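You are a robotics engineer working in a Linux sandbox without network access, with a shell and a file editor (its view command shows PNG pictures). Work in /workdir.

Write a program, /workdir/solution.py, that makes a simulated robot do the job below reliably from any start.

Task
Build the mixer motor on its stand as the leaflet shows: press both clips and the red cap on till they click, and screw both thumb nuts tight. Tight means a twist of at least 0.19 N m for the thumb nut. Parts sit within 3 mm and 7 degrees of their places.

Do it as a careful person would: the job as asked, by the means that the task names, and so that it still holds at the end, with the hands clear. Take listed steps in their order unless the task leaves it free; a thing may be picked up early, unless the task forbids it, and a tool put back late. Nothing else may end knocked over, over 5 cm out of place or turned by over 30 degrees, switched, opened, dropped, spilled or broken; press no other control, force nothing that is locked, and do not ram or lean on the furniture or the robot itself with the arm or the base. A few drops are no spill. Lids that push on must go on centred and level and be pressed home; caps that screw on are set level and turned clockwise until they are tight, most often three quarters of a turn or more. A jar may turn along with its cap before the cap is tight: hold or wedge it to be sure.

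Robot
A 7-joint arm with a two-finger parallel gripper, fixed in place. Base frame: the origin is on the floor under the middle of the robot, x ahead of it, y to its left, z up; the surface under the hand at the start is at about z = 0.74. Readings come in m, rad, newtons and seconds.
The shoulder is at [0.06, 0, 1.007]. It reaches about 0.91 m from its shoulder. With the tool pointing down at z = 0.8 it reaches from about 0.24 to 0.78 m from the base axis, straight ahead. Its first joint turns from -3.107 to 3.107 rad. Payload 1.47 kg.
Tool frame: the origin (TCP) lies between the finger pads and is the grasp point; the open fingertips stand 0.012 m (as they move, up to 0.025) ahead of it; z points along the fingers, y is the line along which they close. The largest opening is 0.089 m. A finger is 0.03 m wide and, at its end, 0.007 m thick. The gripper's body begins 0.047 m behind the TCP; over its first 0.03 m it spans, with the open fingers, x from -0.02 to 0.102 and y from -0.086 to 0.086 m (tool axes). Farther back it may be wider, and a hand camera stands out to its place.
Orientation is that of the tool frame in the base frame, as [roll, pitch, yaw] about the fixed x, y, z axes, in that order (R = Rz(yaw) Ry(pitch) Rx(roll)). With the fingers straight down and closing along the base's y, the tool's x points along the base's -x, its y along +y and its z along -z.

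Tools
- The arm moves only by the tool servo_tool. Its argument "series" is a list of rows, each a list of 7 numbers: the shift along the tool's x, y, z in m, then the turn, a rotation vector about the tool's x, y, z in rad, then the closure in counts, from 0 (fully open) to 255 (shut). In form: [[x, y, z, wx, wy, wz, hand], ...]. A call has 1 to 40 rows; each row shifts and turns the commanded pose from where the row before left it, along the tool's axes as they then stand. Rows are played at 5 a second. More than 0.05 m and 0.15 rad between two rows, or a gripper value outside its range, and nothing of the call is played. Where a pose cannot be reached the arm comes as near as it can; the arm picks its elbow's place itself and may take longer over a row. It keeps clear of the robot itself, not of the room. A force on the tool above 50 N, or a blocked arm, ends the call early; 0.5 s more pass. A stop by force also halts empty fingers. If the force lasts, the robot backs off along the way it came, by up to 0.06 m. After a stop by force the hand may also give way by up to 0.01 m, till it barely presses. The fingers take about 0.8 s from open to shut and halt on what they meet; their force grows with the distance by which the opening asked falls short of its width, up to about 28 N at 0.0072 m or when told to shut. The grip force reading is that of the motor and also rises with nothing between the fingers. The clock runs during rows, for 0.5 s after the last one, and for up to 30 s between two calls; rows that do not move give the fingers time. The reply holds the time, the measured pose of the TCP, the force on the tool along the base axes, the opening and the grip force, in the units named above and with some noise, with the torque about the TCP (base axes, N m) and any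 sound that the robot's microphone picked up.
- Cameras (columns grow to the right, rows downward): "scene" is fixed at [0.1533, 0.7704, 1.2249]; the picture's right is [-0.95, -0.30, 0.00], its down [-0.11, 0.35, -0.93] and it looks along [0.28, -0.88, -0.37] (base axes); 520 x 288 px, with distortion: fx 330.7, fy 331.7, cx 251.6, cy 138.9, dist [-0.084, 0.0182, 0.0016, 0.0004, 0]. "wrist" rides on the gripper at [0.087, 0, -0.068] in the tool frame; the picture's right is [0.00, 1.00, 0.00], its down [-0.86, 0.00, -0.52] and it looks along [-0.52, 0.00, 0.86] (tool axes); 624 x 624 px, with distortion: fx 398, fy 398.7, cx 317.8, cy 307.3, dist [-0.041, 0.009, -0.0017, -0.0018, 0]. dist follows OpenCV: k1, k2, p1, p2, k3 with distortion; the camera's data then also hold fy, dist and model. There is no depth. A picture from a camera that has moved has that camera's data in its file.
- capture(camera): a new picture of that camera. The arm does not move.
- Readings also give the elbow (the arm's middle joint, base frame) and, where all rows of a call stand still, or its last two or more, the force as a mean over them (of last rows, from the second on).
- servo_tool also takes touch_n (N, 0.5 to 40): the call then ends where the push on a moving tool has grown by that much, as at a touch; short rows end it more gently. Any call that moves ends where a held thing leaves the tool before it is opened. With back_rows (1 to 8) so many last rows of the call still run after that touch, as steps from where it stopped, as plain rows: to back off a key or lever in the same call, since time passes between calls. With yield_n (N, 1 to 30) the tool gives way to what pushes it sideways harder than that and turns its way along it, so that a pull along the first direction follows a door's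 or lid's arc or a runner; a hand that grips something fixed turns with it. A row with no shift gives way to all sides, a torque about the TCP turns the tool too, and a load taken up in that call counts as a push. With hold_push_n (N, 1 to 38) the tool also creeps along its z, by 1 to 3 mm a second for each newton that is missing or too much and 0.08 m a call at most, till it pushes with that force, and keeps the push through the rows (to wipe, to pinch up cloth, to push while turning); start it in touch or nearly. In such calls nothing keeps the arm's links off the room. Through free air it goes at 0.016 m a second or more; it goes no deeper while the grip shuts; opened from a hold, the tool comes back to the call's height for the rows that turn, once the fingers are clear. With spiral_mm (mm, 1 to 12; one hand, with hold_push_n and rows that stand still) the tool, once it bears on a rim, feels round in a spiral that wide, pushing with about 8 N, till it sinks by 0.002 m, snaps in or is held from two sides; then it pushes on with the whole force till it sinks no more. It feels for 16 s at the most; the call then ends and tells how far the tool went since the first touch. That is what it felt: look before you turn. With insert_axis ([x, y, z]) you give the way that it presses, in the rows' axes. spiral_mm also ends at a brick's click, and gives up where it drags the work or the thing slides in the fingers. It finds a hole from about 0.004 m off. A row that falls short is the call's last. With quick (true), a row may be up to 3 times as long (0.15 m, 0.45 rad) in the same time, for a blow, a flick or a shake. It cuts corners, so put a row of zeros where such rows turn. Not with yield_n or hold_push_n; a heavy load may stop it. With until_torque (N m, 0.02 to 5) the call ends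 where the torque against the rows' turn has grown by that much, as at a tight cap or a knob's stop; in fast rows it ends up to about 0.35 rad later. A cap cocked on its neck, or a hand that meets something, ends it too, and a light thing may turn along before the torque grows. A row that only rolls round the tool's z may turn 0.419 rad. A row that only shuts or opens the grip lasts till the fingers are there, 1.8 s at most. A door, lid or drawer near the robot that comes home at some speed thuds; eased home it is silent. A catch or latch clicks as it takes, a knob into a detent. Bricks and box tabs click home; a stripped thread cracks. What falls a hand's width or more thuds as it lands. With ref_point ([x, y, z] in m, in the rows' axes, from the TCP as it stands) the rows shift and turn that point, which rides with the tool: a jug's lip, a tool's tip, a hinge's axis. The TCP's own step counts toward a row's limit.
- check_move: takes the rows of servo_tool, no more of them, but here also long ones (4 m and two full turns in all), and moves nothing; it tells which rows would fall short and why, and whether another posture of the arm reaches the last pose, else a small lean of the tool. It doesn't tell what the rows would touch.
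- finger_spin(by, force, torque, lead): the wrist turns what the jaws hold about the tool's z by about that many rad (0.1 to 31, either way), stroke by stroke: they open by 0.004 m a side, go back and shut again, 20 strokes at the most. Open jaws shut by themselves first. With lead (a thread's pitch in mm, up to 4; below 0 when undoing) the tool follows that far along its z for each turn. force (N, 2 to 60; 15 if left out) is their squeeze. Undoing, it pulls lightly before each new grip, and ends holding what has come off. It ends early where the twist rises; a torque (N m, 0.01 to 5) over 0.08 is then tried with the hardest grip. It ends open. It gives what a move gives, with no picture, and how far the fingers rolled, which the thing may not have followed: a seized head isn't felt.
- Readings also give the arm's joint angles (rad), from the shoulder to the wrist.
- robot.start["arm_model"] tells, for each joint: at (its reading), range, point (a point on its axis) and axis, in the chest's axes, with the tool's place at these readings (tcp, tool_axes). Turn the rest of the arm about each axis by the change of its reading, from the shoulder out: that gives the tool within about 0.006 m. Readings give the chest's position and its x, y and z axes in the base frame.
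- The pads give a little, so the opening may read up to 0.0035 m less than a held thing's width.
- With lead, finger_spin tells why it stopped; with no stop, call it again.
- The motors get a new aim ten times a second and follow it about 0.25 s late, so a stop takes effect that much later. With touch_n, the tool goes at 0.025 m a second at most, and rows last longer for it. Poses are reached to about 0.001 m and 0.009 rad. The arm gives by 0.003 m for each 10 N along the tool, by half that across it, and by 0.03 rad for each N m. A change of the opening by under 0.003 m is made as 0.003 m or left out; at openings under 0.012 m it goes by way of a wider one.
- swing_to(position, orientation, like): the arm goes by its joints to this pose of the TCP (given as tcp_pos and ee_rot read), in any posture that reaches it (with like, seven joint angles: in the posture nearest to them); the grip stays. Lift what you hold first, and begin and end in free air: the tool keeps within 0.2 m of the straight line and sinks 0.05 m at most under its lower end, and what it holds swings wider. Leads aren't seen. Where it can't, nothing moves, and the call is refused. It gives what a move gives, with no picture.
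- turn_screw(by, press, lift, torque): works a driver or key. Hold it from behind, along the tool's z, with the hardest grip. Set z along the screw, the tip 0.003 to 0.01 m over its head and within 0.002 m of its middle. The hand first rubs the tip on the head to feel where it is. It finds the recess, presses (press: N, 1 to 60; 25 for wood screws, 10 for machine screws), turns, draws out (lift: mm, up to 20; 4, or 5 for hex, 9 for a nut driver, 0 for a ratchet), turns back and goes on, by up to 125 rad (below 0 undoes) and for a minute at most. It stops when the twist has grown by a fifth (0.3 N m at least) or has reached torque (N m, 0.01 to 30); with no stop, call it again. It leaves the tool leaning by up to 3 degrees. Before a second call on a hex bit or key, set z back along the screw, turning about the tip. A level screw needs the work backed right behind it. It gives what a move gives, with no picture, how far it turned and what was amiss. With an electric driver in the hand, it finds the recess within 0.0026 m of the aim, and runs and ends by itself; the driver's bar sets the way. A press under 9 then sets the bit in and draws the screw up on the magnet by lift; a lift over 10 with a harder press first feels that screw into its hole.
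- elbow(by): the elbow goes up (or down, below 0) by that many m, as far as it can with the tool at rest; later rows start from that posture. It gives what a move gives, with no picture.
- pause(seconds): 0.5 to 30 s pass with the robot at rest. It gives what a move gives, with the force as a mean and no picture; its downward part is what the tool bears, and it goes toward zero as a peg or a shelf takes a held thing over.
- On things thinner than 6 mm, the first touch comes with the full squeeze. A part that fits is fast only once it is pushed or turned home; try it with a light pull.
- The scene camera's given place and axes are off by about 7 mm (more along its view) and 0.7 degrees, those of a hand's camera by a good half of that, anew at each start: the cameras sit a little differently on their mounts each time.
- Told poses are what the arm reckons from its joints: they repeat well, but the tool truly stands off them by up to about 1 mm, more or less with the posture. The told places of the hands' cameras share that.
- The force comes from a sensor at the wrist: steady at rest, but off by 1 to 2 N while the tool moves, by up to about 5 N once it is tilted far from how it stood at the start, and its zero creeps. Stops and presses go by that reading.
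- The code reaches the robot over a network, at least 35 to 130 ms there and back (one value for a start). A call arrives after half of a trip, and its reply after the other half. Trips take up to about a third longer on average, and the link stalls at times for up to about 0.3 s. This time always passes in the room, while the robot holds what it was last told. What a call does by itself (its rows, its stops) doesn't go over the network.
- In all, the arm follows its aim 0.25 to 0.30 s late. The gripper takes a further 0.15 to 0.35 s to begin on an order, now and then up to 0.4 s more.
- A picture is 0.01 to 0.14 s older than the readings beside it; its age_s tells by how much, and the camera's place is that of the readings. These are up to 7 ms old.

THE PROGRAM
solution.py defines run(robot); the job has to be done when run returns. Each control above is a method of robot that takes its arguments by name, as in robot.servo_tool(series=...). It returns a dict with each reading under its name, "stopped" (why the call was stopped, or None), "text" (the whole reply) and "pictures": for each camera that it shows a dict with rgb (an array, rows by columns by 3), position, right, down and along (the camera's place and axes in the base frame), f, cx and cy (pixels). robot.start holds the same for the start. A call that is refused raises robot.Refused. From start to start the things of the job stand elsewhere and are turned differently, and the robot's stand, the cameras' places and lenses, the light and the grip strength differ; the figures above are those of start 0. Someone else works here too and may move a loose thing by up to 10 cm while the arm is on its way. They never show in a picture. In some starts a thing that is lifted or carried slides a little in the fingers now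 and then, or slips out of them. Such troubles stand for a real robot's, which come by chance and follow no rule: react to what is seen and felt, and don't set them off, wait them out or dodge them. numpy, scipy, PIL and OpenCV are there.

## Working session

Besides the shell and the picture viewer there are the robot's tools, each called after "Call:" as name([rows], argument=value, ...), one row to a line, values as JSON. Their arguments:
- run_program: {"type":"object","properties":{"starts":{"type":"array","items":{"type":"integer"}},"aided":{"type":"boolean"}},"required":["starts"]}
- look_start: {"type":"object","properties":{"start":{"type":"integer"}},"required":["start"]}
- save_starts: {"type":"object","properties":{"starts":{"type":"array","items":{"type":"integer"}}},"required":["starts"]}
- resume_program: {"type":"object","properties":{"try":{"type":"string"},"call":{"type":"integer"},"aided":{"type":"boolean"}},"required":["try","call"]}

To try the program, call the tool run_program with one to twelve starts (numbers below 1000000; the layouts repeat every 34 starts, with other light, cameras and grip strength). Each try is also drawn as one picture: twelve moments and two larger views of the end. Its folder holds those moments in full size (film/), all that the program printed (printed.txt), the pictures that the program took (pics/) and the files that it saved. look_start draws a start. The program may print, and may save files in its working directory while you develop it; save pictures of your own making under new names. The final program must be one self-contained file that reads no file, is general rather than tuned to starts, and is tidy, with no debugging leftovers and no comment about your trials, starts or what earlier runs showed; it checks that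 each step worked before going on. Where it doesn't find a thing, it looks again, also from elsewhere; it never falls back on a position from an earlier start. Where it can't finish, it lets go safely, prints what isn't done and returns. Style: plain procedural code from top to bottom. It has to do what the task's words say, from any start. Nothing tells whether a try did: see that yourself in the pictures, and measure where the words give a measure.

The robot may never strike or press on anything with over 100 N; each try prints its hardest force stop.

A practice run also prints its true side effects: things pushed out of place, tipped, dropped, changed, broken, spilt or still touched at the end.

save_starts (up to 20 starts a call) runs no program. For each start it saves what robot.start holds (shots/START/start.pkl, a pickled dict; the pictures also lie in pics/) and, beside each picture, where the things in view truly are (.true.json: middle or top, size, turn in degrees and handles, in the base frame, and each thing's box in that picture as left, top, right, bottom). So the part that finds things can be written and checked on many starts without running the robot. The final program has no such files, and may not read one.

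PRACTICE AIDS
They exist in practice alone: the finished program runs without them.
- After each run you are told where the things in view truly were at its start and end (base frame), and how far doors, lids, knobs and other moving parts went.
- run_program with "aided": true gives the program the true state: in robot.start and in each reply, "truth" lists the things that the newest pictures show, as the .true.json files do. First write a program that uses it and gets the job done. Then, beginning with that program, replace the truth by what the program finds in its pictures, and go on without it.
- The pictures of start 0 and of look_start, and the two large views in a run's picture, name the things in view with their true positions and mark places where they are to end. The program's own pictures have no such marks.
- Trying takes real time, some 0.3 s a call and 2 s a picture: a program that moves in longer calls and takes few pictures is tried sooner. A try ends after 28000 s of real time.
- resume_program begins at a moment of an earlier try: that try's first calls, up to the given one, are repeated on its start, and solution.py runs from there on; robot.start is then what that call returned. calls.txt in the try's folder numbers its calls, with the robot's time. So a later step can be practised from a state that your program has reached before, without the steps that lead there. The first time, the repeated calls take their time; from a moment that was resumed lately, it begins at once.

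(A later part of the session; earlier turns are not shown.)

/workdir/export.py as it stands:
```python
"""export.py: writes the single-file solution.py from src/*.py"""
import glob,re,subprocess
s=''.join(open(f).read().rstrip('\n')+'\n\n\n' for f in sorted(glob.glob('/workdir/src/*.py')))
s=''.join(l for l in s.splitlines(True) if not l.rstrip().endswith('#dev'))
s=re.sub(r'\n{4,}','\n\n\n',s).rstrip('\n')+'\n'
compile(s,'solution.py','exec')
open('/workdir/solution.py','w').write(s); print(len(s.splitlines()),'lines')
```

```bash
cd /workdir && for s in 274 279 280; do echo == $s; grep -A12 "PLAN collar" runs/035_start$s/printed.txt | grep -v carry | cut -c1-170 | head -9; done; echo; for k in "collar" "air baffle" "stator" "brush plate" "bridge"; do echo -n "$k: "; python - "$k" <<'EOF'
import sys,glob,re
n=b=0
for r in sorted(glob.glob('runs/03[01345]_start*')):
    L=open(r+'/printed.txt').read().split('\n')
    for i,l in enumerate(L):
        if 'PLAN '+sys.argv[1] in l and 'seat' in l:
            blk=[]
            for x in L[i+1:]:
                if 'PLAN' in x: break
                blk.append(x)
            S=[x for x in blk if ' set ' in x]
            if S: n+=1; b+=len(S)>1
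print(n,b)
EOF
done
```

```text
== 274
[122 217s] PLAN collar 1.46 w 59 lean 0 0 lift 0.0 seat
[127 223s] refit 0.64 [0.45 0.01] [116.97 -16.51   9.09] 0.0 T[-0.3,-1.2,-0.1]
[131 227s] refit 0.69 [0.41 0.01] [116.94 -16.57   9.29] 0.0 T[-0.3,-1.1,-0.3]
[134 231s] grip 58.9 59 27.1 [0.3 0.1 0.3] [-0.18 -0.42  0.67]
[140 241s] hold 0.47 0.47 [ 0.95 -0.03  0.06] [-0.63 -0.16] T[-0.4,-1.1,-0.8]
[140 241s] host 0.67 [-0.14  0.07 -0.7 ] 0.0
[142 244s] set 57.74 True [-0.15  0.17] [ -0.26   0.27 145.04]
[143 245s] yield 57.84 True [-0.15  0.17] [0.3 0.1 0.3]
[146 247s] hold 0.48 0.48 [ 0.1  -0.   -0.07] [-0.62 -0.05] T[-0.2,-0.8,-0.7]
== 279
[122 220s] PLAN collar 1.17 w 59 lean 0 0 lift 0.0 seat
[125 225s] refit 0.77 [0.72 0.08] [372.58 -35.39   9.32] 0.0 T[-1.2,-0.8,0.2]
[128 228s] refit 0.77 [0.65 0.04] [372.57 -35.42   9.39] 0.0 T[-1.2,-0.7,0.2]
[131 233s] grip 58.8 59 22.5 [-0.3 -0.2  0.2] [ 0.09 -0.16  0.53]
[137 244s] hold 0.43 0.45 [-0.94 -0.1  -0.47] [-0.93  0.15] T[-0.7,-0.9,-0.1]
[137 244s] host 0.58 [ 0.08  0.24 -0.39] -0.0
[139 247s] set 58.14 True [-0.27  0.15] [ -0.2    0.33 145.75]
[140 248s] yield 57.94 True [-0.41  0.57] [-0.2 -0.1  0.1]
[143 250s] hold 0.46 0.47 [-0.22 -0.   -0.12] [-0.35  0.06] T[-0.7,-0.6,-0.4]
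== 280
[144 252s] PLAN collar 1.74 w 59 lean 0 0 lift 0.0 seat
[147 256s] refit 0.72 [0.51 0.08] [ 324.27 -110.54    9.18] 0.0 T[-0.9,-0.6,0.2]
[150 259s] refit 0.7 [0.52 0.04] [ 324.27 -110.53    9.21] 0.0 T[-0.9,-0.6,0.2]
[153 264s] grip 58.8 59 25.8 [-0.1 -0.4  0.2] [ 0.36  0.09 -0.23]
[159 275s] hold 0.48 0.48 [ 0.16 -0.06 -0.39] [-0.32  0.05] T[-0.3,-0.8,-0.4]
[159 275s] host 0.67 [-0.2   0.03 -0.45] -0.0
[161 278s] set 58.05 True [-0.64  0.68] [ -0.8    0.75 145.6 ]
[162 279s] yield 57.95 True [-0.54  0.48] [-0.7 -0.4  0.3]
[165 281s] hold 0.47 0.48 [ 0.05  0.01 -0.05] [-0.23  0.03] T[-0.1,-0.6,0.2]

collar: 58 6
air baffle: 58 2
stator: 58 4
brush plate: 58 0
bridge: 57 3
```

```bash
cd /workdir && python export.py && python lint.py 130; cp solution.py tmp/solution_036.py; grep -n "#dev\|say(\|truth\|open(\|pickle" solution.py; head -30 solution.py
```

```text
2178 lines
2179 lines
"""Builds the mixer motor on its stand. Lengths are in millimetres, angles in degrees."""
import functools
import itertools
from types import SimpleNamespace as Record

import cv2
import numpy as np
from scipy.optimize import least_squares
from scipy.spatial.transform import Rotation

# ---------------------------------------------------------------- poses and solids

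X, Y, Z = np.eye(3)
DOWN = np.diag([-1.0, 1.0, -1.0])


def unit(v):
    return v / np.maximum(np.linalg.norm(v, axis=-1, keepdims=True), 1e-12)


def rot(axis, degrees):
    return cv2.Rodrigues(unit(np.asarray(axis, float)) * np.radians(degrees))[0]


def rotvec(R):
    return Rotation.from_matrix(R).as_rotvec()


def angle_of(R):
    return np.degrees(np.arccos(np.clip((np.trace(R[:3, :3]) - 1) / 2, -1, 1)))
```

Call:
run_program(starts=[1032,1033,1034,1035,1036,1037,1038,1039,1040,1041,1042,1043], aided=false)

```text
start 1032: the program ran to its end; ended at 1359 s after 678 calls; force stops 0; side effects: none; picture: runs/036_start1032/film.png
truly, at the start (base frame, m): motor bearing middle [0.279, 0.41, 0.753], turned 170.0 degrees; motor bearing middle [0.376, 0.354, 0.753], turned 152.0 degrees; mixer armature middle [0.387, 0.188, 0.81], turned -151.0 degrees; air baffle middle [0.545, 0.113, 0.755], turned 50.0 degrees; wound stator middle [0.679, 0.1, 0.767], turned 42.0 degrees; insulating collar middle [0.626, -0.014, 0.749], turned -18.0 degrees; brush plate middle [0.753, 0.027, 0.746], turned 51.0 degrees; motor brush middle [0.395, 0.317, 0.757], turned -153.0 degrees; copper choke middle [0.217, 0.532, 0.749], turned 138.0 degrees; motor brush middle [0.488, 0.207, 0.744], turned -133.0 degrees; copper choke middle [0.361, 0.586, 0.749], turned -28.0 degrees; bearing bridge middle [0.81, 0.126, 0.757], turned 43.0 degrees; brush clip middle [0.481, 0.352, 0.746], turned 88.0 degrees; thumb nut middle [0.251, 0.354, 0.763], turned 172.0 degrees; brush clip middle [0.215, 0.468, 0.755], turned 63.0 degrees; thumb nut middle [0.598, 0.198, 0.754], turned 46.0 degrees
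truly, at the end (base frame, m): mixer armature middle [0.516, 0.268, 0.817], turned -152.0 degrees; air baffle middle [0.516, 0.268, 0.777], turned -44.0 degrees; wound stator middle [0.517, 0.269, 0.81], turned -45.0 degrees; insulating collar middle [0.517, 0.269, 0.837], turned -45.0 degrees; brush plate middle [0.517, 0.269, 0.852], turned 135.0 degrees; motor brush middle [0.502, 0.254, 0.859], turned -45.0 degrees; bearing bridge middle [0.516, 0.269, 0.867], turned -45.0 degrees; brush clip middle [0.502, 0.254, 0.863], turned -45.0 degrees; thumb nut middle [0.543, 0.242, 0.892], turned 149.0 degrees; brush clip middle [0.532, 0.283, 0.863], turned 135.0 degrees; thumb nut middle [0.489, 0.296, 0.892], turned 22.0 degrees; bearing cap middle [0.516, 0.269, 0.885], turned -28.0 degrees; motor leaflet middle [0.664, 0.388, 0.873], turned -45.0 degrees; motor parts board middle [0.318, 0.417, 0.753], turned -45.0 degrees
Trying again: the stator has slipped.
Trying again: the clip has slipped.
Trying again: the bearing has slipped.
The motor is built.

start 1033: the program ran to its end; ended at 1096 s after 532 calls; force stops 0; side effects: none; picture: runs/036_start1033/film.png
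truly, at the start (base frame, m): motor bearing middle [0.484, 0.518, 0.744], turned 49.0 degrees; motor bearing middle [0.216, 0.4, 0.753], turned -121.0 degrees; mixer armature middle [0.369, 0.192, 0.81], turned 118.0 degrees; air baffle middle [0.653, 0.096, 0.755], turned -142.0 degrees; wound stator middle [0.488, 0.113, 0.767], turned 136.0 degrees; insulating collar middle [0.672, -0.062, 0.749], turned -56.0 degrees; brush plate middle [0.731, 0.017, 0.746], turned 137.0 degrees; motor brush middle [0.571, 0.297, 0.748], turned -118.0 degrees; copper choke middle [0.227, 0.473, 0.749], turned -71.0 degrees; motor brush middle [0.452, 0.201, 0.748], turned 97.0 degrees; copper choke middle [0.305, 0.472, 0.758], turned 67.0 degrees; bearing bridge middle [0.842, 0.092, 0.757], turned -120.0 degrees; brush clip middle [0.342, 0.281, 0.755], turned 87.0 degrees; thumb nut middle [0.287, 0.563, 0.754], turned 66.0 degrees; brush clip middle [0.501, 0.317, 0.746], turned -13.0 degrees; thumb nut middle [0.151, 0.388, 0.754], turned 16.0 degrees
truly, at the end (base frame, m): mixer armature middle [0.551, 0.233, 0.817], turned 88.0 degrees; air baffle middle [0.551, 0.233, 0.777], turned 135.0 degrees; wound stator middle [0.552, 0.233, 0.81], turned 135.0 degrees; insulating collar middle [0.552, 0.233, 0.837], turned -45.0 degrees; brush plate middle [0.552, 0.233, 0.852], turned 135.0 degrees; motor brush middle [0.537, 0.218, 0.859], turned 135.0 degrees; bearing bridge middle [0.552, 0.233, 0.867], turned -45.0 degrees; brush clip middle [0.537, 0.218, 0.863], turned 135.0 degrees; thumb nut middle [0.525, 0.26, 0.892], turned 42.0 degrees; brush clip middle [0.567, 0.248, 0.863], turned 135.0 degrees; thumb nut middle [0.578, 0.206, 0.892], turned -5.0 degrees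; bearing cap middle [0.552, 0.233, 0.885], turned 5.0 degrees; motor leaflet middle [0.699, 0.353, 0.873], turned -45.0 degrees; motor parts board middle [0.354, 0.382, 0.753], turned -45.0 degrees
The motor is built.

start 1034: the program ran to its end; ended at 1001 s after 500 calls; force stops 0; side effects: none; picture: runs/036_start1034/film.png
truly, at the start (base frame, m): motor bearing middle [0.155, 0.394, 0.744], turned -82.0 degrees; motor bearing middle [0.361, 0.181, 0.744], turned -96.0 degrees; mixer armature middle [0.238, 0.363, 0.819], turned -122.0 degrees; air baffle middle [0.496, 0.118, 0.755], turned 66.0 degrees; wound stator middle [0.575, 0.246, 0.767], turned 50.0 degrees; insulating collar middle [0.412, 0.261, 0.749], turned 135.0 degrees; brush plate middle [0.683, 0.134, 0.746], turned -38.0 degrees; motor brush middle [0.456, 0.185, 0.748], turned -27.0 degrees; copper choke middle [0.277, 0.318, 0.745], turned -150.0 degrees; motor brush middle [0.336, 0.313, 0.748], turned 33.0 degrees; copper choke middle [0.244, 0.535, 0.758], turned -28.0 degrees; bearing bridge middle [0.601, 0.002, 0.757], turned -32.0 degrees; brush clip middle [0.363, 0.673, 0.746], turned 169.0 degrees; thumb nut middle [0.186, 0.548, 0.763], turned 24.0 degrees; brush clip middle [0.271, 0.266, 0.746], turned -93.0 degrees; thumb nut middle [0.386, 0.594, 0.754], turned 148.0 degrees
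truly, at the end (base frame, m): mixer armature middle [0.446, 0.339, 0.817], turned -92.0 degrees; air baffle middle [0.446, 0.34, 0.777], turned -45.0 degrees; wound stator middle [0.446, 0.34, 0.81], turned 135.0 degrees; insulating collar middle [0.446, 0.34, 0.837], turned 135.0 degrees; brush plate middle [0.446, 0.34, 0.852], turned -45.0 degrees; motor brush middle [0.461, 0.354, 0.859], turned -45.0 degrees; bearing bridge middle [0.446, 0.34, 0.867], turned -45.0 degrees; brush clip middle [0.461, 0.355, 0.863], turned 136.0 degrees; thumb nut middle [0.472, 0.313, 0.892], turned 3.0 degrees; brush clip middle [0.431, 0.325, 0.863], turned -45.0 degrees; thumb nut middle [0.419, 0.366, 0.892], turned 125.0 degrees; bearing cap middle [0.446, 0.34, 0.885], turned 173.0 degrees; motor leaflet middle [0.593, 0.459, 0.873], turned -45.0 degrees; motor parts board middle [0.247, 0.488, 0.753], turned -45.0 degrees
The motor is built.

start 1035: the program ran to its end; ended at 1059 s after 511 calls; force stops 0; side effects: none; picture: runs/036_start1035/film.png
truly, at the start (base frame, m): motor bearing middle [0.222, 0.235, 0.744], turned 117.0 degrees; motor bearing middle [0.379, 0.158, 0.744], turned -173.0 degrees; mixer armature middle [0.585, 0.276, 0.793], turned -150.0 degrees; air baffle middle [0.621, -0.031, 0.755], turned 47.0 degrees; wound stator middle [0.44, 0.102, 0.767], turned -112.0 degrees; insulating collar middle [0.659, -0.135, 0.749], turned 176.0 degrees; brush plate middle [0.791, -0.022, 0.746], turned 3.0 degrees; motor brush middle [0.44, 0.446, 0.748], turned 134.0 degrees; copper choke middle [0.4, 0.197, 0.749], turned 75.0 degrees; motor brush middle [0.441, 0.26, 0.748], turned 79.0 degrees; copper choke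 middle [0.423, 0.504, 0.749], turned 65.0 degrees; bearing bridge middle [0.556, 0.048, 0.757], turned 105.0 degrees; brush clip middle [0.462, 0.227, 0.752], turned 28.0 degrees; thumb nut middle [0.106, 0.353, 0.754], turned -21.0 degrees; thumb nut middle [0.262, 0.409, 0.763], turned 15.0 degrees; bearing cap middle [0.19, 0.35, 0.756], turned 12.0 degrees
truly, at the end (base frame, m): air baffle middle [0.516, 0.198, 0.777], turned 135.0 degrees; wound stator middle [0.517, 0.198, 0.81], turned -45.0 degrees; insulating collar middle [0.517, 0.198, 0.837], turned 135.0 degrees; brush plate middle [0.517, 0.198, 0.852], turned -45.0 degrees; bearing bridge middle [0.516, 0.198, 0.867], turned 135.0 degrees; brush clip middle [0.502, 0.183, 0.863], turned 135.0 degrees; thumb nut middle [0.543, 0.171, 0.892], turned -38.0 degrees; brush clip middle [0.532, 0.213, 0.863], turned 135.0 degrees; thumb nut middle [0.489, 0.225, 0.892], turned -8.0 degrees; bearing cap middle [0.516, 0.198, 0.885], turned 12.0 degrees; motor leaflet middle [0.671, 0.324, 0.873], turned -45.0 degrees; motor parts board middle [0.318, 0.346, 0.753], turned -45.0 degrees
Trying again: the choke is no longer where it was.
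The motor is built.

start 1036: the program ran to its end; ended at 1221 s after 597 calls; force stops 0; side effects: none; picture: runs/036_start1036/film.png
truly, at the start (base frame, m): motor bearing middle [0.419, -0.129, 0.75], turned 8.0 degrees; motor bearing middle [0.372, -0.051, 0.744], turned 146.0 degrees; mixer armature middle [0.299, -0.086, 0.81], turned -84.0 degrees; air baffle middle [0.31, -0.204, 0.755], turned 103.0 degrees; wound stator middle [0.452, -0.234, 0.767], turned -47.0 degrees; insulating collar middle [0.466, -0.428, 0.749], turned 120.0 degrees; brush plate middle [0.588, -0.436, 0.746], turned -178.0 degrees; motor brush middle [0.447, 0.005, 0.744], turned 171.0 degrees; copper choke middle [0.449, 0.148, 0.758], turned -168.0 degrees; motor brush middle [0.359, 0.33, 0.748], turned 169.0 degrees; copper choke middle [0.469, 0.243, 0.758], turned 101.0 degrees; bearing bridge middle [0.618, -0.367, 0.757], turned -178.0 degrees; brush clip middle [0.577, 0.163, 0.746], turned -10.0 degrees; thumb nut middle [0.359, 0.136, 0.763], turned -132.0 degrees; brush clip middle [0.508, -0.008, 0.746], turned -84.0 degrees; thumb nut middle [0.487, 0.349, 0.754], turned 166.0 degrees
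truly, at the end (base frame, m): mixer armature middle [0.455, -0.075, 0.817], turned -39.0 degrees; air baffle middle [0.455, -0.075, 0.777], turned 90.0 degrees; wound stator middle [0.455, -0.075, 0.81], turned -90.0 degrees; insulating collar middle [0.455, -0.075, 0.837], turned 90.0 degrees; brush plate middle [0.455, -0.075, 0.852], turned -90.0 degrees; motor brush middle [0.434, -0.075, 0.859], turned 90.0 degrees; motor brush middle [0.476, -0.075, 0.859], turned -90.0 degrees; bearing bridge middle [0.455, -0.074, 0.867], turned -90.0 degrees; brush clip middle [0.434, -0.075, 0.863], turned 90.0 degrees; thumb nut middle [0.455, -0.037, 0.892], turned -172.0 degrees; brush clip middle [0.476, -0.075, 0.863], turned -90.0 degrees; thumb nut middle [0.455, -0.113, 0.892], turned 153.0 degrees; bearing cap middle [0.455, -0.074, 0.885], turned -135.0 degrees; motor leaflet middle [0.645, -0.095, 0.873], turned -90.0 degrees; motor parts board middle [0.42, 0.17, 0.753], turned -90.0 degrees
Trying again: the stator has slipped.
Trying again: the stator has slipped.
Trying again: the brush is no longer where it was.
The motor is built.

start 1037: the program ran to its end; ended at 1152 s after 594 calls; force stops 0; side effects: none; picture: runs/036_start1037/film.png
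truly, at the start (base frame, m): motor bearing middle [0.387, 0.595, 0.753], turned -37.0 degrees; motor bearing middle [0.424, 0.289, 0.75], turned -3.0 degrees; mixer armature middle [0.553, 0.355, 0.81], turned 159.0 degrees; air baffle middle [0.623, 0.156, 0.755], turned 122.0 degrees; wound stator middle [0.485, 0.204, 0.767], turned -80.0 degrees; insulating collar middle [0.793, 0.04, 0.749], turned 124.0 degrees; brush plate middle [0.886, 0.1, 0.746], turned -70.0 degrees; motor brush middle [0.383, 0.458, 0.757], turned -74.0 degrees; copper choke middle [0.286, 0.544, 0.749], turned -72.0 degrees; motor brush middle [0.251, 0.559, 0.748], turned 69.0 degrees; copper choke middle [0.414, 0.448, 0.758], turned -161.0 degrees; bearing bridge middle [0.713, 0.277, 0.757], turned 114.0 degrees; brush clip middle [0.37, 0.308, 0.746], turned -142.0 degrees; thumb nut middle [0.48, 0.625, 0.754], turned 175.0 degrees; brush clip middle [0.523, 0.277, 0.746], turned 140.0 degrees; thumb nut middle [0.488, 0.317, 0.754], turned -117.0 degrees
truly, at the end (base frame, m): mixer armature middle [0.622, 0.304, 0.817], turned 129.0 degrees; air baffle middle [0.622, 0.304, 0.777], turned 135.0 degrees; wound stator middle [0.623, 0.304, 0.81], turned -45.0 degrees; insulating collar middle [0.623, 0.304, 0.837], turned 135.0 degrees; brush plate middle [0.623, 0.304, 0.852], turned -45.0 degrees; bearing bridge middle [0.623, 0.304, 0.867], turned 135.0 degrees; brush clip middle [0.638, 0.319, 0.863], turned -45.0 degrees; thumb nut middle [0.649, 0.277, 0.892], turned 153.0 degrees; brush clip middle [0.608, 0.289, 0.863], turned 135.0 degrees; thumb nut middle [0.595, 0.331, 0.892], turned -150.0 degrees; bearing cap middle [0.623, 0.304, 0.885], turned 133.0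 degrees; motor leaflet middle [0.77, 0.423, 0.873], turned -45.0 degrees; motor parts board middle [0.424, 0.453, 0.753], turned -45.0 degrees
Trying again: the stator is no longer where it was.
The motor is built.

start 1038: the program ran to its end; ended at 1057 s after 521 calls; force stops 0; side effects: none; picture: runs/036_start1038/film.png
truly, at the start (base frame, m): motor bearing middle [0.439, -0.305, 0.744], turned -86.0 degrees; motor bearing middle [0.389, 0.132, 0.744], turned 15.0 degrees; mixer armature middle [0.393, 0.027, 0.81], turned 44.0 degrees; air baffle middle [0.547, -0.444, 0.755], turned 42.0 degrees; wound stator middle [0.573, -0.293, 0.767], turned 94.0 degrees; insulating collar middle [0.418, -0.41, 0.749], turned -106.0 degrees; brush plate middle [0.471, -0.191, 0.746], turned 109.0 degrees; motor brush middle [0.407, -0.084, 0.748], turned -109.0 degrees; copper choke middle [0.38, 0.286, 0.749], turned 15.0 degrees; motor brush middle [0.428, 0.292, 0.757], turned 60.0 degrees; copper choke middle [0.685, 0.231, 0.749], turned -58.0 degrees; bearing bridge middle [0.668, -0.417, 0.757], turned -77.0 degrees; brush clip middle [0.589, -0.017, 0.752], turned 170.0 degrees; thumb nut middle [0.458, -0.006, 0.754], turned 94.0 degrees; brush clip middle [0.579, 0.176, 0.755], turned -20.0 degrees; thumb nut middle [0.456, -0.081, 0.754], turned -30.0 degrees
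truly, at the end (base frame, m): mixer armature middle [0.555, -0.075, 0.817], turned 14.0 degrees; air baffle middle [0.555, -0.075, 0.777], turned 90.0 degrees; wound stator middle [0.556, -0.075, 0.81], turned 90.0 degrees; insulating collar middle [0.556, -0.075, 0.837], turned -90.0 degrees; brush plate middle [0.556, -0.075, 0.852], turned 90.0 degrees; motor brush middle [0.535, -0.075, 0.859], turned -89.0 degrees; motor brush middle [0.576, -0.075, 0.859], turned 90.0 degrees; bearing bridge middle [0.556, -0.075, 0.867], turned -90.0 degrees; brush clip middle [0.535, -0.075, 0.863], turned -90.0 degrees; thumb nut middle [0.555, -0.113, 0.892], turned 22.0 degrees; brush clip middle [0.577, -0.075, 0.863], turned 90.0 degrees; thumb nut middle [0.555, -0.037, 0.892], turned -54.0 degrees; bearing cap middle [0.556, -0.075, 0.885], turned 3.0 degrees; motor leaflet middle [0.744, -0.095, 0.873], turned -90.0 degrees; motor parts board middle [0.52, 0.17, 0.753], turned -90.0 degrees
The motor is built.

start 1039: the program ran to its end; ended at 1338 s after 654 calls; force stops 0; side effects: none; picture: runs/036_start1039/film.png
truly, at the start (base frame, m): motor bearing middle [0.49, 0.506, 0.744], turned -170.0 degrees; motor bearing middle [0.148, 0.307, 0.744], turned 176.0 degrees; mixer armature middle [0.359, 0.176, 0.81], turned 153.0 degrees; air baffle middle [0.588, -0.015, 0.755], turned 154.0 degrees; wound stator middle [0.48, 0.132, 0.767], turned -164.0 degrees; insulating collar middle [0.618, 0.101, 0.749], turned 137.0 degrees; brush plate middle [0.792, -0.024, 0.746], turned -20.0 degrees; motor brush middle [0.137, 0.397, 0.748], turned -67.0 degrees; copper choke middle [0.109, 0.364, 0.749], turned -144.0 degrees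; motor brush middle [0.55, 0.223, 0.754], turned -179.0 degrees; copper choke middle [0.42, 0.242, 0.745], turned -112.0 degrees; bearing bridge middle [0.647, -0.113, 0.757], turned -148.0 degrees; brush clip middle [0.269, 0.175, 0.746], turned 174.0 degrees; thumb nut middle [0.264, 0.545, 0.754], turned 146.0 degrees; brush clip middle [0.383, 0.085, 0.746], turned -32.0 degrees; thumb nut middle [0.32, 0.31, 0.763], turned 65.0 degrees
truly, at the end (base frame, m): mixer armature middle [0.517, 0.198, 0.817], turned 155.0 degrees; air baffle middle [0.516, 0.198, 0.777], turned 135.0 degrees; wound stator middle [0.517, 0.198, 0.81], turned 135.0 degrees; insulating collar middle [0.517, 0.198, 0.837], turned 135.0 degrees; brush plate middle [0.517, 0.198, 0.852], turned -45.0 degrees; bearing bridge middle [0.517, 0.198, 0.867], turned 135.0 degrees; brush clip middle [0.532, 0.213, 0.863], turned 135.0 degrees; thumb nut middle [0.543, 0.171, 0.892], turned -8.0 degrees; brush clip middle [0.502, 0.183, 0.863], turned -45.0 degrees; thumb nut middle [0.489, 0.225, 0.892], turned 41.0 degrees; bearing cap middle [0.517, 0.198, 0.885], turned -125.0 degrees; motor leaflet middle [0.664, 0.317, 0.873], turned -45.0 degrees; motor parts board middle [0.318, 0.346, 0.753], turned -45.0 degrees
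Trying again: the brush has slipped.
Trying again: the armature does not go to its place.
The motor is built.

start 1040: the program ran to its end; ended at 1048 s after 508 calls; force stops 0; side effects: none; picture: runs/036_start1040/film.png
truly, at the start (base frame, m): motor bearing middle [0.346, 0.144, 0.744], turned 141.0 degrees; motor bearing middle [0.438, 0.08, 0.744], turned 34.0 degrees; mixer armature middle [0.469, 0.513, 0.81], turned -137.0 degrees; air baffle middle [0.56, -0.012, 0.755], turned 131.0 degrees; wound stator middle [0.585, 0.11, 0.767], turned 106.0 degrees; insulating collar middle [0.674, -0.104, 0.749], turned 29.0 degrees; brush plate middle [0.736, -0.006, 0.746], turned -50.0 degrees; motor brush middle [0.225, 0.26, 0.748], turned -129.0 degrees; copper choke middle [0.456, 0.126, 0.749], turned 25.0 degrees; motor brush middle [0.339, 0.429, 0.757], turned -53.0 degrees; copper choke middle [0.374, 0.078, 0.749], turned 104.0 degrees; bearing bridge middle [0.818, 0.051, 0.757], turned -130.0 degrees; brush clip middle [0.164, 0.426, 0.746], turned -5.0 degrees; thumb nut middle [0.528, 0.261, 0.754], turned -101.0 degrees; thumb nut middle [0.418, 0.149, 0.754], turned -88.0 degrees; bearing cap middle [0.276, 0.288, 0.756], turned 41.0 degrees
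truly, at the end (base frame, m): mixer armature middle [0.517, 0.198, 0.817], turned -137.0 degrees; air baffle middle [0.516, 0.198, 0.777], turned 135.0 degrees; wound stator middle [0.517, 0.198, 0.81], turned 135.0 degrees; insulating collar middle [0.517, 0.198, 0.837], turned -45.0 degrees; brush plate middle [0.517, 0.198, 0.852], turned -45.0 degrees; motor brush middle [0.531, 0.213, 0.859], turned -45.0 degrees; motor brush middle [0.502, 0.183, 0.859], turned -45.0 degrees; bearing bridge middle [0.517, 0.198, 0.867], turned -45.0 degrees; brush clip middle [0.532, 0.213, 0.863], turned -45.0 degrees; thumb nut middle [0.543, 0.171, 0.892], turned -122.0 degrees; brush clip middle [0.502, 0.183, 0.863], turned -45.0 degrees; thumb nut middle [0.489, 0.225, 0.892], turned -110.0 degrees; bearing cap middle [0.517, 0.198, 0.885], turned 40.0 degrees; motor leaflet middle [0.664, 0.317, 0.873], turned -45.0 degrees; motor parts board middle [0.318, 0.346, 0.753], turned -45.0 degrees
The motor is built.

start 1041: the program ran to its end; ended at 687 s after 428 calls; force stops 0; side effects: none; picture: runs/036_start1041/film.png
truly, at the start (base frame, m): motor bearing middle [0.179, 0.351, 0.744], turned -21.0 degrees; motor bearing middle [0.334, 0.339, 0.753], turned 160.0 degrees; mixer armature middle [0.436, 0.397, 0.819], turned -177.0 degrees; air baffle middle [0.495, 0.101, 0.755], turned 51.0 degrees; wound stator middle [0.625, 0.156, 0.767], turned -6.0 degrees; insulating collar middle [0.646, -0.076, 0.749], turned 58.0 degrees; brush plate middle [0.739, -0.027, 0.746], turned -42.0 degrees; copper choke middle [0.298, 0.355, 0.758], turned -123.0 degrees; motor brush middle [0.47, 0.189, 0.748], turned 35.0 degrees; bearing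 bridge middle [0.685, 0.063, 0.757], turned -153.0 degrees; brush clip middle [0.398, 0.2, 0.746], turned 113.0 degrees; thumb nut middle [0.211, 0.454, 0.754], turned 130.0 degrees; brush clip middle [0.394, 0.153, 0.746], turned 50.0 degrees; thumb nut middle [0.482, 0.309, 0.758], turned 171.0 degrees; bearing cap middle [0.464, 0.553, 0.747], turned -34.0 degrees; motor parts board middle [0.354, 0.382, 0.753], turned -45.0 degrees
truly, at the end (base frame, m): motor bearing middle [0.179, 0.351, 0.744], turned -21.0 degrees; mixer armature middle [0.552, 0.233, 0.817], turned -146.0 degrees; air baffle middle [0.551, 0.234, 0.777], turned -45.0 degrees; wound stator middle [0.552, 0.234, 0.81], turned -46.0 degrees; insulating collar middle [0.646, -0.076, 0.749], turned 58.0 degrees; brush plate middle [0.739, -0.027, 0.746], turned -42.0 degrees; motor brush middle [0.47, 0.189, 0.748], turned 35.0 degrees; copper choke middle [0.319, 0.433, 0.758], turned 33.0 degrees; bearing bridge middle [0.685, 0.063, 0.757], turned -153.0 degrees; brush clip middle [0.398, 0.2, 0.746], turned 113.0 degrees; thumb nut middle [0.211, 0.454, 0.754], turned 130.0 degrees; brush clip middle [0.394, 0.153, 0.746], turned 50.0 degrees; thumb nut middle [0.4, 0.28, 0.762], turned 38.0 degrees; bearing cap middle [0.464, 0.553, 0.747], turned -34.0 degrees; motor leaflet middle [0.699, 0.353, 0.873], turned -45.0 degrees; motor parts board middle [0.354, 0.382, 0.753], turned -45.0 degrees
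Trying again: the stator has slipped.
Trying again: the stator has slipped.
Trying again: the stator was not found.
Trying again: the stator was not found.
Trying again: the stator was not found.
Not done: stator, collar, brush plate, choke, choke, brush, brush, clip, clip, bridge, bearing, red cap, thumb nut, thumb nut

start 1042: the program ran to its end; ended at 1187 s after 594 calls; force stops 0; side effects: none; picture: runs/036_start1042/film.png
truly, at the start (base frame, m): motor bearing middle [0.222, -0.432, 0.75], turned -167.0 degrees; motor bearing middle [0.33, -0.148, 0.744], turned 171.0 degrees; mixer armature middle [0.356, -0.297, 0.819], turned 130.0 degrees; air baffle middle [0.17, -0.527, 0.755], turned -116.0 degrees; wound stator middle [0.173, -0.338, 0.767], turned 91.0 degrees; insulating collar middle [-0.058, -0.605, 0.749], turned -123.0 degrees; brush plate middle [0.107, -0.732, 0.746], turned -163.0 degrees; motor brush middle [0.225, -0.215, 0.748], turned -113.0 degrees; copper choke middle [0.386, -0.161, 0.758], turned 12.0 degrees; motor brush middle [0.315, -0.431, 0.754], turned 113.0 degrees; copper choke middle [0.568, -0.427, 0.749], turned 31.0 degrees; brush clip middle [0.445, -0.045, 0.746], turned 126.0 degrees; thumb nut middle [0.263, -0.25, 0.763], turned -115.0 degrees; brush clip middle [0.628, -0.379, 0.746], turned 112.0 degrees; thumb nut middle [0.492, -0.067, 0.754], turned 110.0 degrees; bearing cap middle [0.642, -0.324, 0.747], turned 54.0 degrees
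truly, at the end (base frame, m): mixer armature middle [0.269, -0.446, 0.817], turned 161.0 degrees; air baffle middle [0.268, -0.445, 0.777], turned -135.0 degrees; wound stator middle [0.269, -0.446, 0.81], turned 45.0 degrees; insulating collar middle [0.269, -0.446, 0.837], turned -135.0 degrees; brush plate middle [0.269, -0.446, 0.852], turned -135.0 degrees; motor brush middle [0.283, -0.461, 0.859], turned 45.0 degrees; motor brush middle [0.254, -0.432, 0.859], turned -135.0 degrees; bearing bridge middle [0.269, -0.446, 0.867], turned -135.0 degrees; brush clip middle [0.284, -0.461, 0.863], turned -135.0 degrees; thumb nut middle [0.295, -0.419, 0.892], turned -140.0 degrees; brush clip middle [0.254, -0.431, 0.863], turned 45.0 degrees; thumb nut middle [0.242, -0.472, 0.892], turned -155.0 degrees; bearing cap middle [0.269, -0.446, 0.885], turned 61.0 degrees; motor leaflet middle [0.388, -0.593, 0.873], turned -135.0 degrees; motor parts board middle [0.417, -0.248, 0.753], turned -135.0 degrees
Trying again: the brush plate has slipped.
Trying again: the brush plate is no longer where it was.
Trying again: the bridge has slipped.
The motor is built.

start 1043: the program ran to its end; ended at 2044 s after 1192 calls; force stops 0; side effects: mot brush1 on the floor; picture: runs/036_start1043/film.png
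truly, at the start (base frame, m): motor bearing middle [0.356, 0.31, 0.753], turned 25.0 degrees; motor bearing middle [0.221, 0.382, 0.753], turned -143.0 degrees; mixer armature middle [0.386, 0.543, 0.81], turned -24.0 degrees; air baffle middle [0.562, 0.011, 0.755], turned 104.0 degrees; wound stator middle [0.845, 0.125, 0.767], turned -85.0 degrees; insulating collar middle [0.653, -0.068, 0.749], turned 14.0 degrees; brush plate middle [0.627, 0.129, 0.746], turned 161.0 degrees; motor brush middle [0.151, 0.342, 0.744], turned -130.0 degrees; copper choke middle [0.565, 0.232, 0.749], turned 179.0 degrees; motor brush middle [0.465, 0.337, 0.748], turned -124.0 degrees; copper choke middle [0.358, 0.162, 0.749], turned 42.0 degrees; bearing bridge middle [0.462, 0.093, 0.757], turned -149.0 degrees; brush clip middle [0.238, 0.234, 0.746], turned 116.0 degrees; thumb nut middle [0.314, 0.624, 0.754], turned 111.0 degrees; brush clip middle [0.381, 0.136, 0.746], turned 22.0 degrees; thumb nut middle [0.294, 0.572, 0.754], turned 115.0 degrees
truly, at the end (base frame, m): motor bearing middle [0.22, 0.382, 0.753], turned -143.0 degrees; mixer armature middle [0.481, 0.234, 0.817], turned 90.0 degrees; air baffle middle [0.481, 0.233, 0.777], turned 135.0 degrees; wound stator middle [0.481, 0.234, 0.81], turned 135.0 degrees; insulating collar middle [0.481, 0.234, 0.837], turned -45.0 degrees; brush plate middle [0.481, 0.234, 0.852], turned 135.0 degrees; motor brush middle [0.466, 0.219, 0.859], turned -45.0 degrees; copper choke middle [0.465, 0.249, 0.86], turned 149.0 degrees; copper choke middle [0.495, 0.218, 0.86], turned 42.0 degrees; bearing bridge middle [0.472, 0.049, 0.753], turned -151.0 degrees; brush clip middle [0.238, 0.234, 0.746], turned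 116.0 degrees; thumb nut middle [0.314, 0.624, 0.754], turned 111.0 degrees; brush clip middle [0.368, 0.131, 0.746], turned 51.0 degrees; thumb nut middle [0.294, 0.572, 0.754], turned 115.0 degrees; bearing cap middle [0.12, 0.431, 0.751], turned 87.0 degrees; motor leaflet middle [0.622, 0.365, 0.873], turned -44.0 degrees
Trying again: the bearing is no longer where it was.
Trying again: the armature has slipped.
Trying again: something is in the way of the fingers at the armature.
Trying again: something is in the way of the fingers at the armature.
Trying again: something is in the way of the fingers at the armature.
Trying again: something is in the way of the fingers at the armature.
Trying again: something is in the way of the fingers at the armature.
Trying again: something is in the way of the fingers at the armature.
Trying again: something is in the way of the fingers at the armature.
Trying again: the stator has slipped.
Trying again: the brush plate has slipped.
Trying again: the brush has slipped.
Trying again: the brush is no longer where it was.
Trying again: the brush was not found.
Trying again: the brush was not found.
Trying again: the brush was not found.
Not done: brush, clip, clip, bridge, bearing, red cap, thumb nut, thumb nut
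```

```bash
cd /workdir; ls runs/036_start1041 runs/036_start1041/pics | head -20; ls runs/036_start1041/pics | wc -l; cat src/45_find.py | sed -n 60,266p
```

```text
runs/036_start1041:
calls.txt
film
film.png
pics
printed.txt
solution.py

runs/036_start1041/pics:
000_scene.json
000_scene.png
000_wrist.json
000_wrist.png
003_wrist.json
003_wrist.png
006_wrist.json
006_wrist.png
009_wrist.json
009_wrist.png
012_wrist.json
248
def aimed(job, view, centre, radius, without=()):
    """A copy of the view whose blockers are the known solids near its line of sight to a ball."""
    eye, near = view.pose[:3, 3], []
    share = np.linspace(0.1, 1.6, 61)
    along, room = eye + share[:, None] * (centre - eye), radius * share + 0.013 * np.linalg.norm(centre - eye)
    for solids, T in known_things(job, view, without):
        near.append(([s for s in solids if np.any(distance_to([s], apply(inverse(T), along)) < room)], T))
    colour_map(job, view)
    return Record(**{**vars(view), "blockers": [pair for pair in near if pair[0]]})


def best_views(job, views, centre, radius, without=(), most=3):
    """The nearest views that show a ball well."""
    ball = centre + 0.6 * radius * np.vstack([np.eye(3), -np.eye(3)[:2], np.zeros((2, 3))])
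    shown = [aimed(job, v, centre, 1.3 * radius + 8, without) for v in views if in_picture(v, project(v, centre), 12)]
    shares = [unblocked(v, ball).mean() for v in shown]
    worth = [share ** 2 / np.linalg.norm(v.pose[:3, 3] - centre) * (share > 0.4) for v, share in zip(shown, shares)]
    return [shown[i] for i in np.argsort(worth)[::-1][:most] if worth[i] > 0]


def backdrop(view, points):
    """Where the sight lines through points meet the bench's level, and whether that is on the mat."""
    eye = view.pose[:3, 3]
    ground = eye + (points - eye) * (eye[2] / np.maximum(eye[2] - points[..., 2:], 1))
    return ground, np.all((ground[..., :2] > MAT_LOW + 3) & (ground[..., :2] < MAT_HIGH - 3), -1)


def overlap(kind, T, views):
    """How well the part's outline covers the pixels of its colours there: from 0 to 1."""
    centre, back, both, either, telling = middle_of(kind, T), inverse(T), 0, 20, 0
    u, v = np.meshgrid(*[np.linspace(-1, 1, 35)] * 2)
    disc = np.dstack([u, v])[np.hypot(u, v) <= 1] * (kind.radius + 3)
    for view in views:
        eye = view.pose[:3, 3]
        P = centre + disc @ turn_onto(Z, centre - eye)[:, :2].T
        P = P[unblocked(view, P)]
        inside = hidden(kind.model.solids, apply(back, P + unit(P - eye) * kind.radius), apply(back, eye))
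        ground, on_mat = backdrop(view, P)
        at = np.rint(project(view, P)).astype(int)
        numbers = view.colours[at[:, 1], at[:, 0]]
        painted = coloured(numbers, kind.colours) | inside & coloured(numbers, kind.stray)
        counted = on_mat & unblocked(view, ground) | inside & (kind.colours[0] not in ROOM_COLOURS)
        both += np.sum(painted & inside & counted)
        either += np.sum((painted | inside) & counted) + 0.2 * np.sum(inside & ~counted)
        telling += np.sum(coloured(numbers, kind.colours[:1]) & inside)
    return both / either * np.clip(telling / (0.06 * either), 0.4 * (kind is CHOKE), 1)


def likely_spots(job, kind, views, without=()):
    """Places where the views agree on a patch of the part's telling colour, the clearest first."""
    names, radius, heights = kind.spot
    cell = 2.0 if radius < 15 else 4.0
    x, y = np.meshgrid(*(np.arange(low - 20, high + 20, cell) for low, high in zip(MAT_LOW, MAT_HIGH)))
    level = job.floor[(x - MAP_LOW[0]).astype(int), (y - MAP_LOW[1]).astype(int)]
    line = np.arange(-round(1.7 * radius / cell), round(1.7 * radius / cell) + 1) * cell
    r = np.hypot(line[:, None], line)
    inner, outer = ((part / part.sum()).astype(np.float32) for part in (r <= radius, (r > 1.25 * radius) & (r <= line[-1])))
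    paints = []
    for view in views:
        paint = np.dstack([coloured(colour_map(job, view), names.split()), np.ones(view.rgb.shape[:2])]).astype(np.float32)
        for solids, T in known_things(job, view, without):
            for solid in solids if solids is not LEAFLET or kind.top < 100 else ():
                corners = np.maximum(apply(T, hull_of(solid)), (-np.inf, -np.inf, 0))
                corners = corners[(corners - view.pose[:3, 3]) @ view.pose[:3, 2] > 10]
                if len(corners):
                    cv2.fillConvexPoly(paint, cv2.convexHull(np.rint(project(view, corners)).astype(np.int32)), (0, 0))
        paints.append(paint)
    found = []
    for height in heights:
        places = np.dstack([x, y, np.where(level < 13, level, 0) + height]).astype(np.float32)
        total = np.zeros(x.shape + (2,), np.float32)
        for view, paint in zip(views, paints):
            pixels = project(view, places)
            telling = backdrop(view, places)[1] | (names.split()[0] not in ROOM_COLOURS)
            total += sample(paint, pixels) * (in_picture(view, pixels) & telling)[..., None]
        within, round_it = cv2.filter2D(total, -1, inner), cv2.filter2D(total, -1, outer)
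        glow = within[..., 0] / (within[..., 1] + 0.5) - round_it[..., 0] / (round_it[..., 1] + 0.2)
        glow[(level > places[..., 2]) | (np.abs(x) > MAT_HIGH[0] + 5) | (y < MAT_LOW[1] - 5)] = 0
        peaks = (glow == cv2.dilate(glow, (r <= radius + 4).astype(np.uint8))) & (glow > 0.06)
        found += zip(glow[peaks], places[peaks].astype(float))
    spots = []
    for _, place in sorted(found, key=lambda pair: -pair[0]):
        if all(np.linalg.norm((place - other)[:2]) > radius for other in spots):
            spots.append(place)
    return spots


def laid(job, kind, R, place):
    """The part turned by R, with its anchor over a place, lowered onto the fixtures."""
    T = frame(place - R @ kind.anchor, R)
    return shifted(T, -height_over(job.floor, apply(T, kind.skin)) * Z)


def lying_turns(kind, tilts):
    """The different ways in which a part may be turned, as it lies flat or is tilted from that."""
    step = np.clip(170 / kind.radius, 4, 15)
    kept, marks = kind.turns.setdefault(tilts, []), np.zeros((0, 3, 3))
    if kept:
        return kept
    for tilt, up in itertools.product(tilts, kind.rests[:1 if any(tilts) and kind.radius > 25 else None]):
        for side, yaw in itertools.product(range(0, 360, 15) if tilt else (0,), np.arange(0, 360, 15 if tilt else step)):
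            R = rot(rot(Z, side) @ X, tilt) @ rot(Z, yaw) @ turn_onto(up, Z)
            alike = marks[:, :, 2] @ R[:, 2] if kind.round else (np.einsum("nij,ij->n", marks, R) - 1) / 2
            if not np.any(alike > np.cos(np.radians((1.2 * step + 3 if kind.round else 24) if tilt else 0.9 * step))):
                kept.append(R)
                marks = np.concatenate([marks, [R @ S[:3, :3] for S in kind.same]])
    return kept


def settled(job, kind, T, views):
    """Fits a part near the pose T, lying flat if it nearly does. Gives a score from 0 to 1, and the pose."""
    T, match = fit(kind.model, T, views, (3, 3, 2, 12, 12, 12), (4, 3, 3, 2, 2, 2), pivot=kind.middle)
    results = [(np.sqrt(match * overlap(kind, T, views)) - 0.03, T)]
    for up, S in itertools.product(kind.rests, kind.same):
        up = S[:3, :3] @ up
        if kind.round:
            up = rot(Z, heading(T[2, :3])) @ np.array([np.hypot(up[0], up[1]), 0, up[2]])
        if between(T[:3, :3] @ up, Z) < 12:
            flat = laid(job, kind, turn_onto(T[:3, :3] @ up, Z) @ T[:3, :3], apply(T, kind.anchor))
            flat, match = fit(kind.model, flat, views, (2, 2, 0.5, 0, 0, 8), (3, 2, 2), pivot=kind.middle)
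            results.append((np.sqrt(match * overlap(kind, flat, views)), flat))
            break
    return max(results, key=lambda pair: pair[0])


def pose_near(job, kind, place, views, turns, radius):
    """The best of the given turns for a part near a place, as (score, pose)."""
    poses = [laid(job, kind, R, place) for R in turns]
    poses = [T for T in poses if apply(T, kind.skin)[:, 2].min() < 23]
    tried = sweep(kind.model, poses, views, radius, 1.0 if radius < 10 else 1.5, 1.2)[:12]
    tried = sorted(tried, key=lambda pair: -pair[0] - overlap(kind, pair[1], views))
    best = []
    for _, T in tried:
        if len(best) < 3 and all(difference(kind, T, other)[1] > 20 for other in best):
            best.append(T)
    return max([settled(job, kind, T, views) for T in best] + [(0.0, None)], key=lambda pair: pair[0])


def find_fixture(model, near, views, spread):
    """Finds the board or the leaflet round its usual place by its outline."""
    shown = sorted(views, key=lambda view: -len(seen_edges(model, near, view)[0]))[:4]
    poses = [frame(near[:3, 3] + (x, y, 0), rot(Z, yaw) @ near[:3, :3]) for yaw in np.arange(-7.5, 8, 1.5)
             for x in range(-spread, spread + 1, 25) for y in (-25, 0, 25)]
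    fits = [fit(model, T, shown, (5, 5, 0.5, 0, 0, 2)) for _, T in sweep(model, poses, shown, 18, 2, 1.5)[:4]]
    return max(fits, key=lambda pair: pair[1])[0]


def best_pose(job, part, place, views, radius):
    """The part's pose near a place: lying flat, or else leaning on something. Gives (score, pose)."""
    kind = part.kind
    shown = best_views(job, views, place, kind.radius, [part])
    if not shown:
        return 0.0, None
    turns, best = lying_turns(kind, (0,)), (0.0, None)
    for some in ([R for R in turns if R[2, 2] > 0.99], [R for R in turns if R[2, 2] <= 0.99]) if kind.radius > 25 else [turns]:
        if best[0] < SURE + 0.05:
            best = max(best, pose_near(job, kind, place, shown, some, radius), key=lambda pair: pair[0])
    i, j = (place[:2] - MAP_LOW).astype(int)
    reach = int(kind.radius + 4)
    uneven = np.ptp(job.floor[i - reach:i + reach, j - reach:j + reach]) > 2
    if (best[0] > 0.25 or kind is ARMATURE) and best[0] < (0.8 if uneven else SURE):
        best = max(best, pose_near(job, kind, place, shown, lying_turns(kind, (22, 43)), radius), key=lambda pair: pair[0])
    return best


def stands_free(job, part, T):
    """Tells whether a part at T would be neither in nor under another known part."""
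    others = [(p.kind, p.pose) for p in job.parts if p.pose is not None and p is not part and p is not job.held]
    mine, sky = apply(T, part.kind.skin[::3]), T[:3, 3] + 9999 * Z
    return all(np.linalg.norm(middle_of(part.kind, T) - middle_of(kind, other)) > 0.4 * min(kind.radius, part.kind.radius)
               and np.mean(hidden(kind.model.solids, apply(inverse(other), mine), apply(inverse(other), sky))) < 0.3
               for kind, other in others)


def find_parts(job, views, least):
    """Looks in the views for all parts whose place is not known. Gives the places that fell short of the least score."""
    doubtful = []
    for kind in KINDS:
        missing = [part for part in job.parts if part.kind is kind and part.pose is None]
        found = []
        for place in likely_spots(job, kind, views)[:len(missing) + 4] if missing else ():
            found.append(best_pose(job, missing[0], place, views, 0.3 * kind.spot[1] + 5))
            if sum(score > SURE for score, _ in found) >= len(missing):
                break
        if missing: say(job, "find", kind.name, np.array([score for score, _ in found]), [middle_of(kind, T).round().tolist() for s, T in found if s > 0.4])  #dev
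        for score, T in sorted(found, key=lambda pair: -pair[0])[:len(missing) + 1]:
            if missing and score > 0.25 and stands_free(job, missing[0], T):
                if score > least:
                    part = missing.pop(0)
                    part.pose, part.sure = T, 0.02
                    if kind is BRUSH and abs(T[2, 1]) > 0.7:
                        part.pose = T @ BRUSH_ON_END
                else:
                    doubtful.append(middle_of(kind, T))
    return doubtful


def forget_moved(job, views):
    """Forgets the place of each loose part that the views should show there, but don't."""
    for part in job.parts:
        if part.pose is not None and not part.fitted and part is not job.held:
            shown = best_views(job, views, middle_of(part.kind, part.pose), part.kind.radius, [part])
            if shown and settled(job, part.kind, sweep(part.kind.model, [part.pose], shown, 2, 1)[0][1], shown)[0] < 0.3:
                say(job, "forget", part.kind.name)  #dev
                part.pose = None
```

View /workdir/runs/036_start1043/film.png

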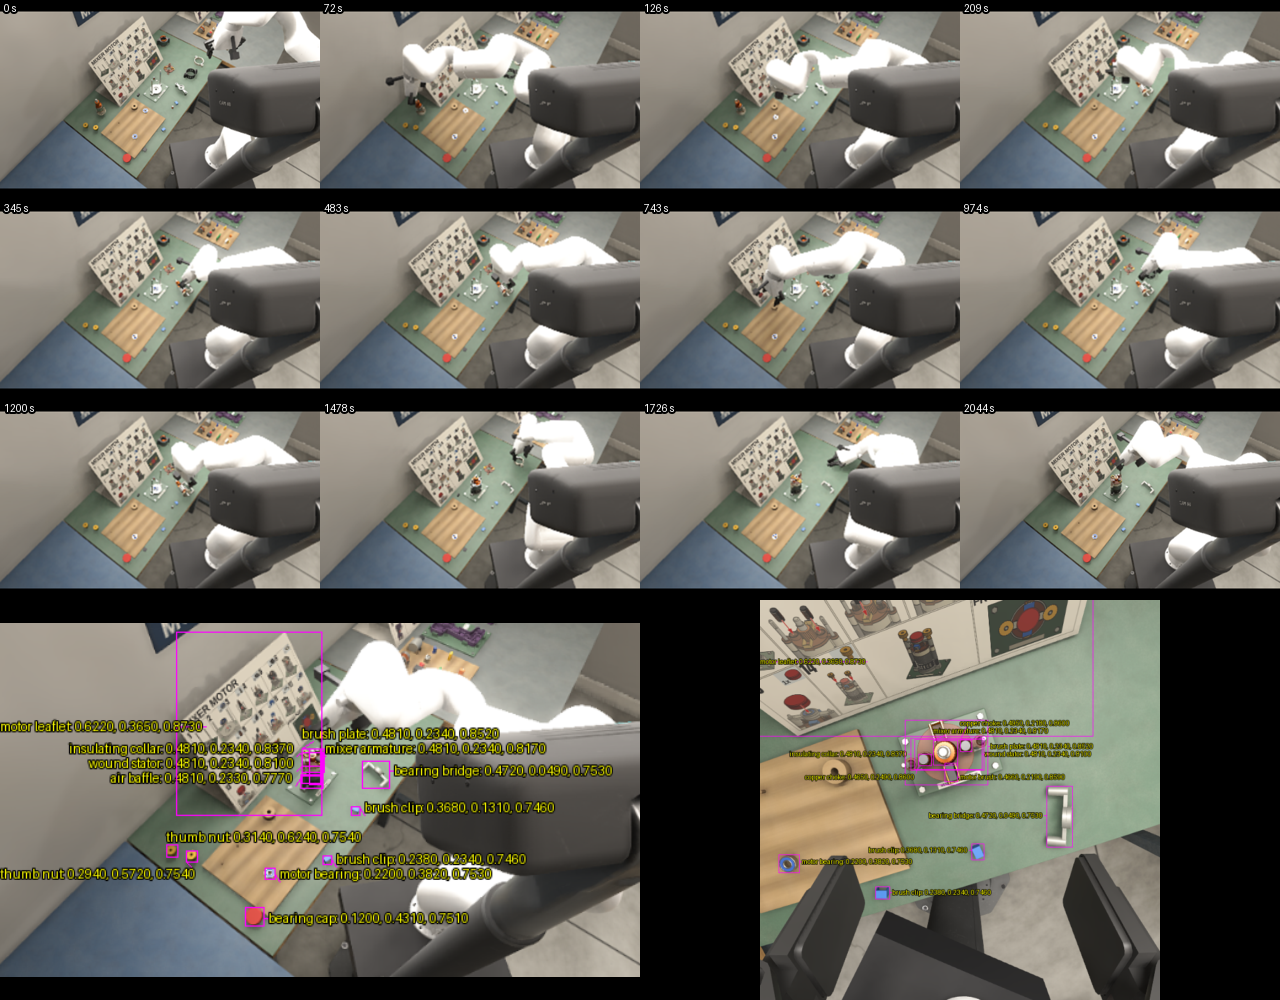

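```bash
cd /workdir && r=runs/036_start1043; grep -n pause $r/calls.txt | tr '\n' ';'; echo; ls $r/pics/*wrist.png | sed 's/.*\///;s/_wrist.png//' | sort -n | tr '\n' ' '; echo; grep -n pause runs/036_start1041/calls.txt | tr '\n' ';'; ls runs/036_start1041/pics/*wrist.png | sed 's/.*\///;s/_wrist.png//' | sort -n | tr '\n' ' '
```

```text
53:53 110.2 s pause;101:101 199.7 s pause;188:188 376.6 s pause;250:250 507.4 s pause;296:296 592.9 s pause;417:417 839.7 s pause;448:448 889.8 s pause;511:511 1024.4 s pause;573:573 1156.6 s pause;691:691 1361.7 s pause;792:792 1517.3 s pause;884:884 1636.7 s pause;896:896 1651.8 s pause;1034:1034 1843.2 s pause;1108:1108 1938.4 s pause;1185:1185 2037.0 s pause;
000 003 006 008 011 014 016 019 021 023 026 028 033 040 047 053 061 064 071 073 080 082 092 095 101 107 113 115 128 134 140 145 151 157 161 166 170 175 179 181 183 185 187 189 193 197 202 206 212 214 224 227 230 235 239 243 247 249 251 253 255 257 261 265 269 274 279 281 292 294 297 302 306 310 313 315 317 320 322 324 328 330 342 344 347 351 356 360 363 365 367 369 372 374 377 381 385 390 395 399 403 406 411 416 420 424 428 432 437 442 446 450 456 458 469 471 473 475 477 479 481 483 488 490 500 502 505 510 514 518 521 523 525 527 529 531 535 539 543 547 552 554 566 568 571 575 579 583 587 589 591 593 595 597 600 604 608 612 618 620 631 633 636 640 644 649 652 654 656 658 660 662 666 668 676 686 688 695 699 705 708 713 716 723 726 731 733 737 740 750 752 755 759 768 778 780 787 795 797 804 807 813 815 818 822 829 831 836 838 841 844 854 856 859 862 869 872 877 880 884 887 894 897 902 904 907 910 917 920 926 928 932 935 947 951 954 959 961 963 965 967 969 971 973 976 979 983 992 1002 1006 1013 1016 1021 1023 1026 1028 1030 1032 1034 1036 1038 1040 1042 1044 1048 1052 1056 1058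 1060 1062 1067 1069 1071 1076 1080 1084 1089 1094 1101 1103 1105 1107 1109 1111 1113 1115 1117 1119 1123 1127 1131 1133 1135 1137 1142 1144 1146 1151 1155 1159 1164 1169 1176 1178 1180 1182 1184 1186 1188 1190 1192 1194 1198 1202 1206 1208 1210 1212 1216 1220 1222 1224 1228 1233 1237 1242 1247 1255 
145:145 285.1 s pause;169:169 318.2 s pause;263:263 461.7 s pause;345:345 571.4 s pause;422:422 681.2 s pause;000 003 006 009 012 014 017 019 021 024 026 035 038 050 061 064 074 078 084 091 098 100 108 113 121 130 132 135 139 147 149 154 157 161 163 175 178 181 183 191 194 202 208 212 217 220 222 224 226 228 230 233 235 237 239 243 247 251 254 256 258 260 262 266 272 278 282 287 291 296 304 306 308 310 312 314 316 319 321 323 327 331 335 337 339 341 344 346 349 353 357 361 366 370 374 378 382 391 393 395 397 399 401 403 405 407 410 414 418 422 424 426 428 430 432 436 440 444 448 452 456 463 470 
```

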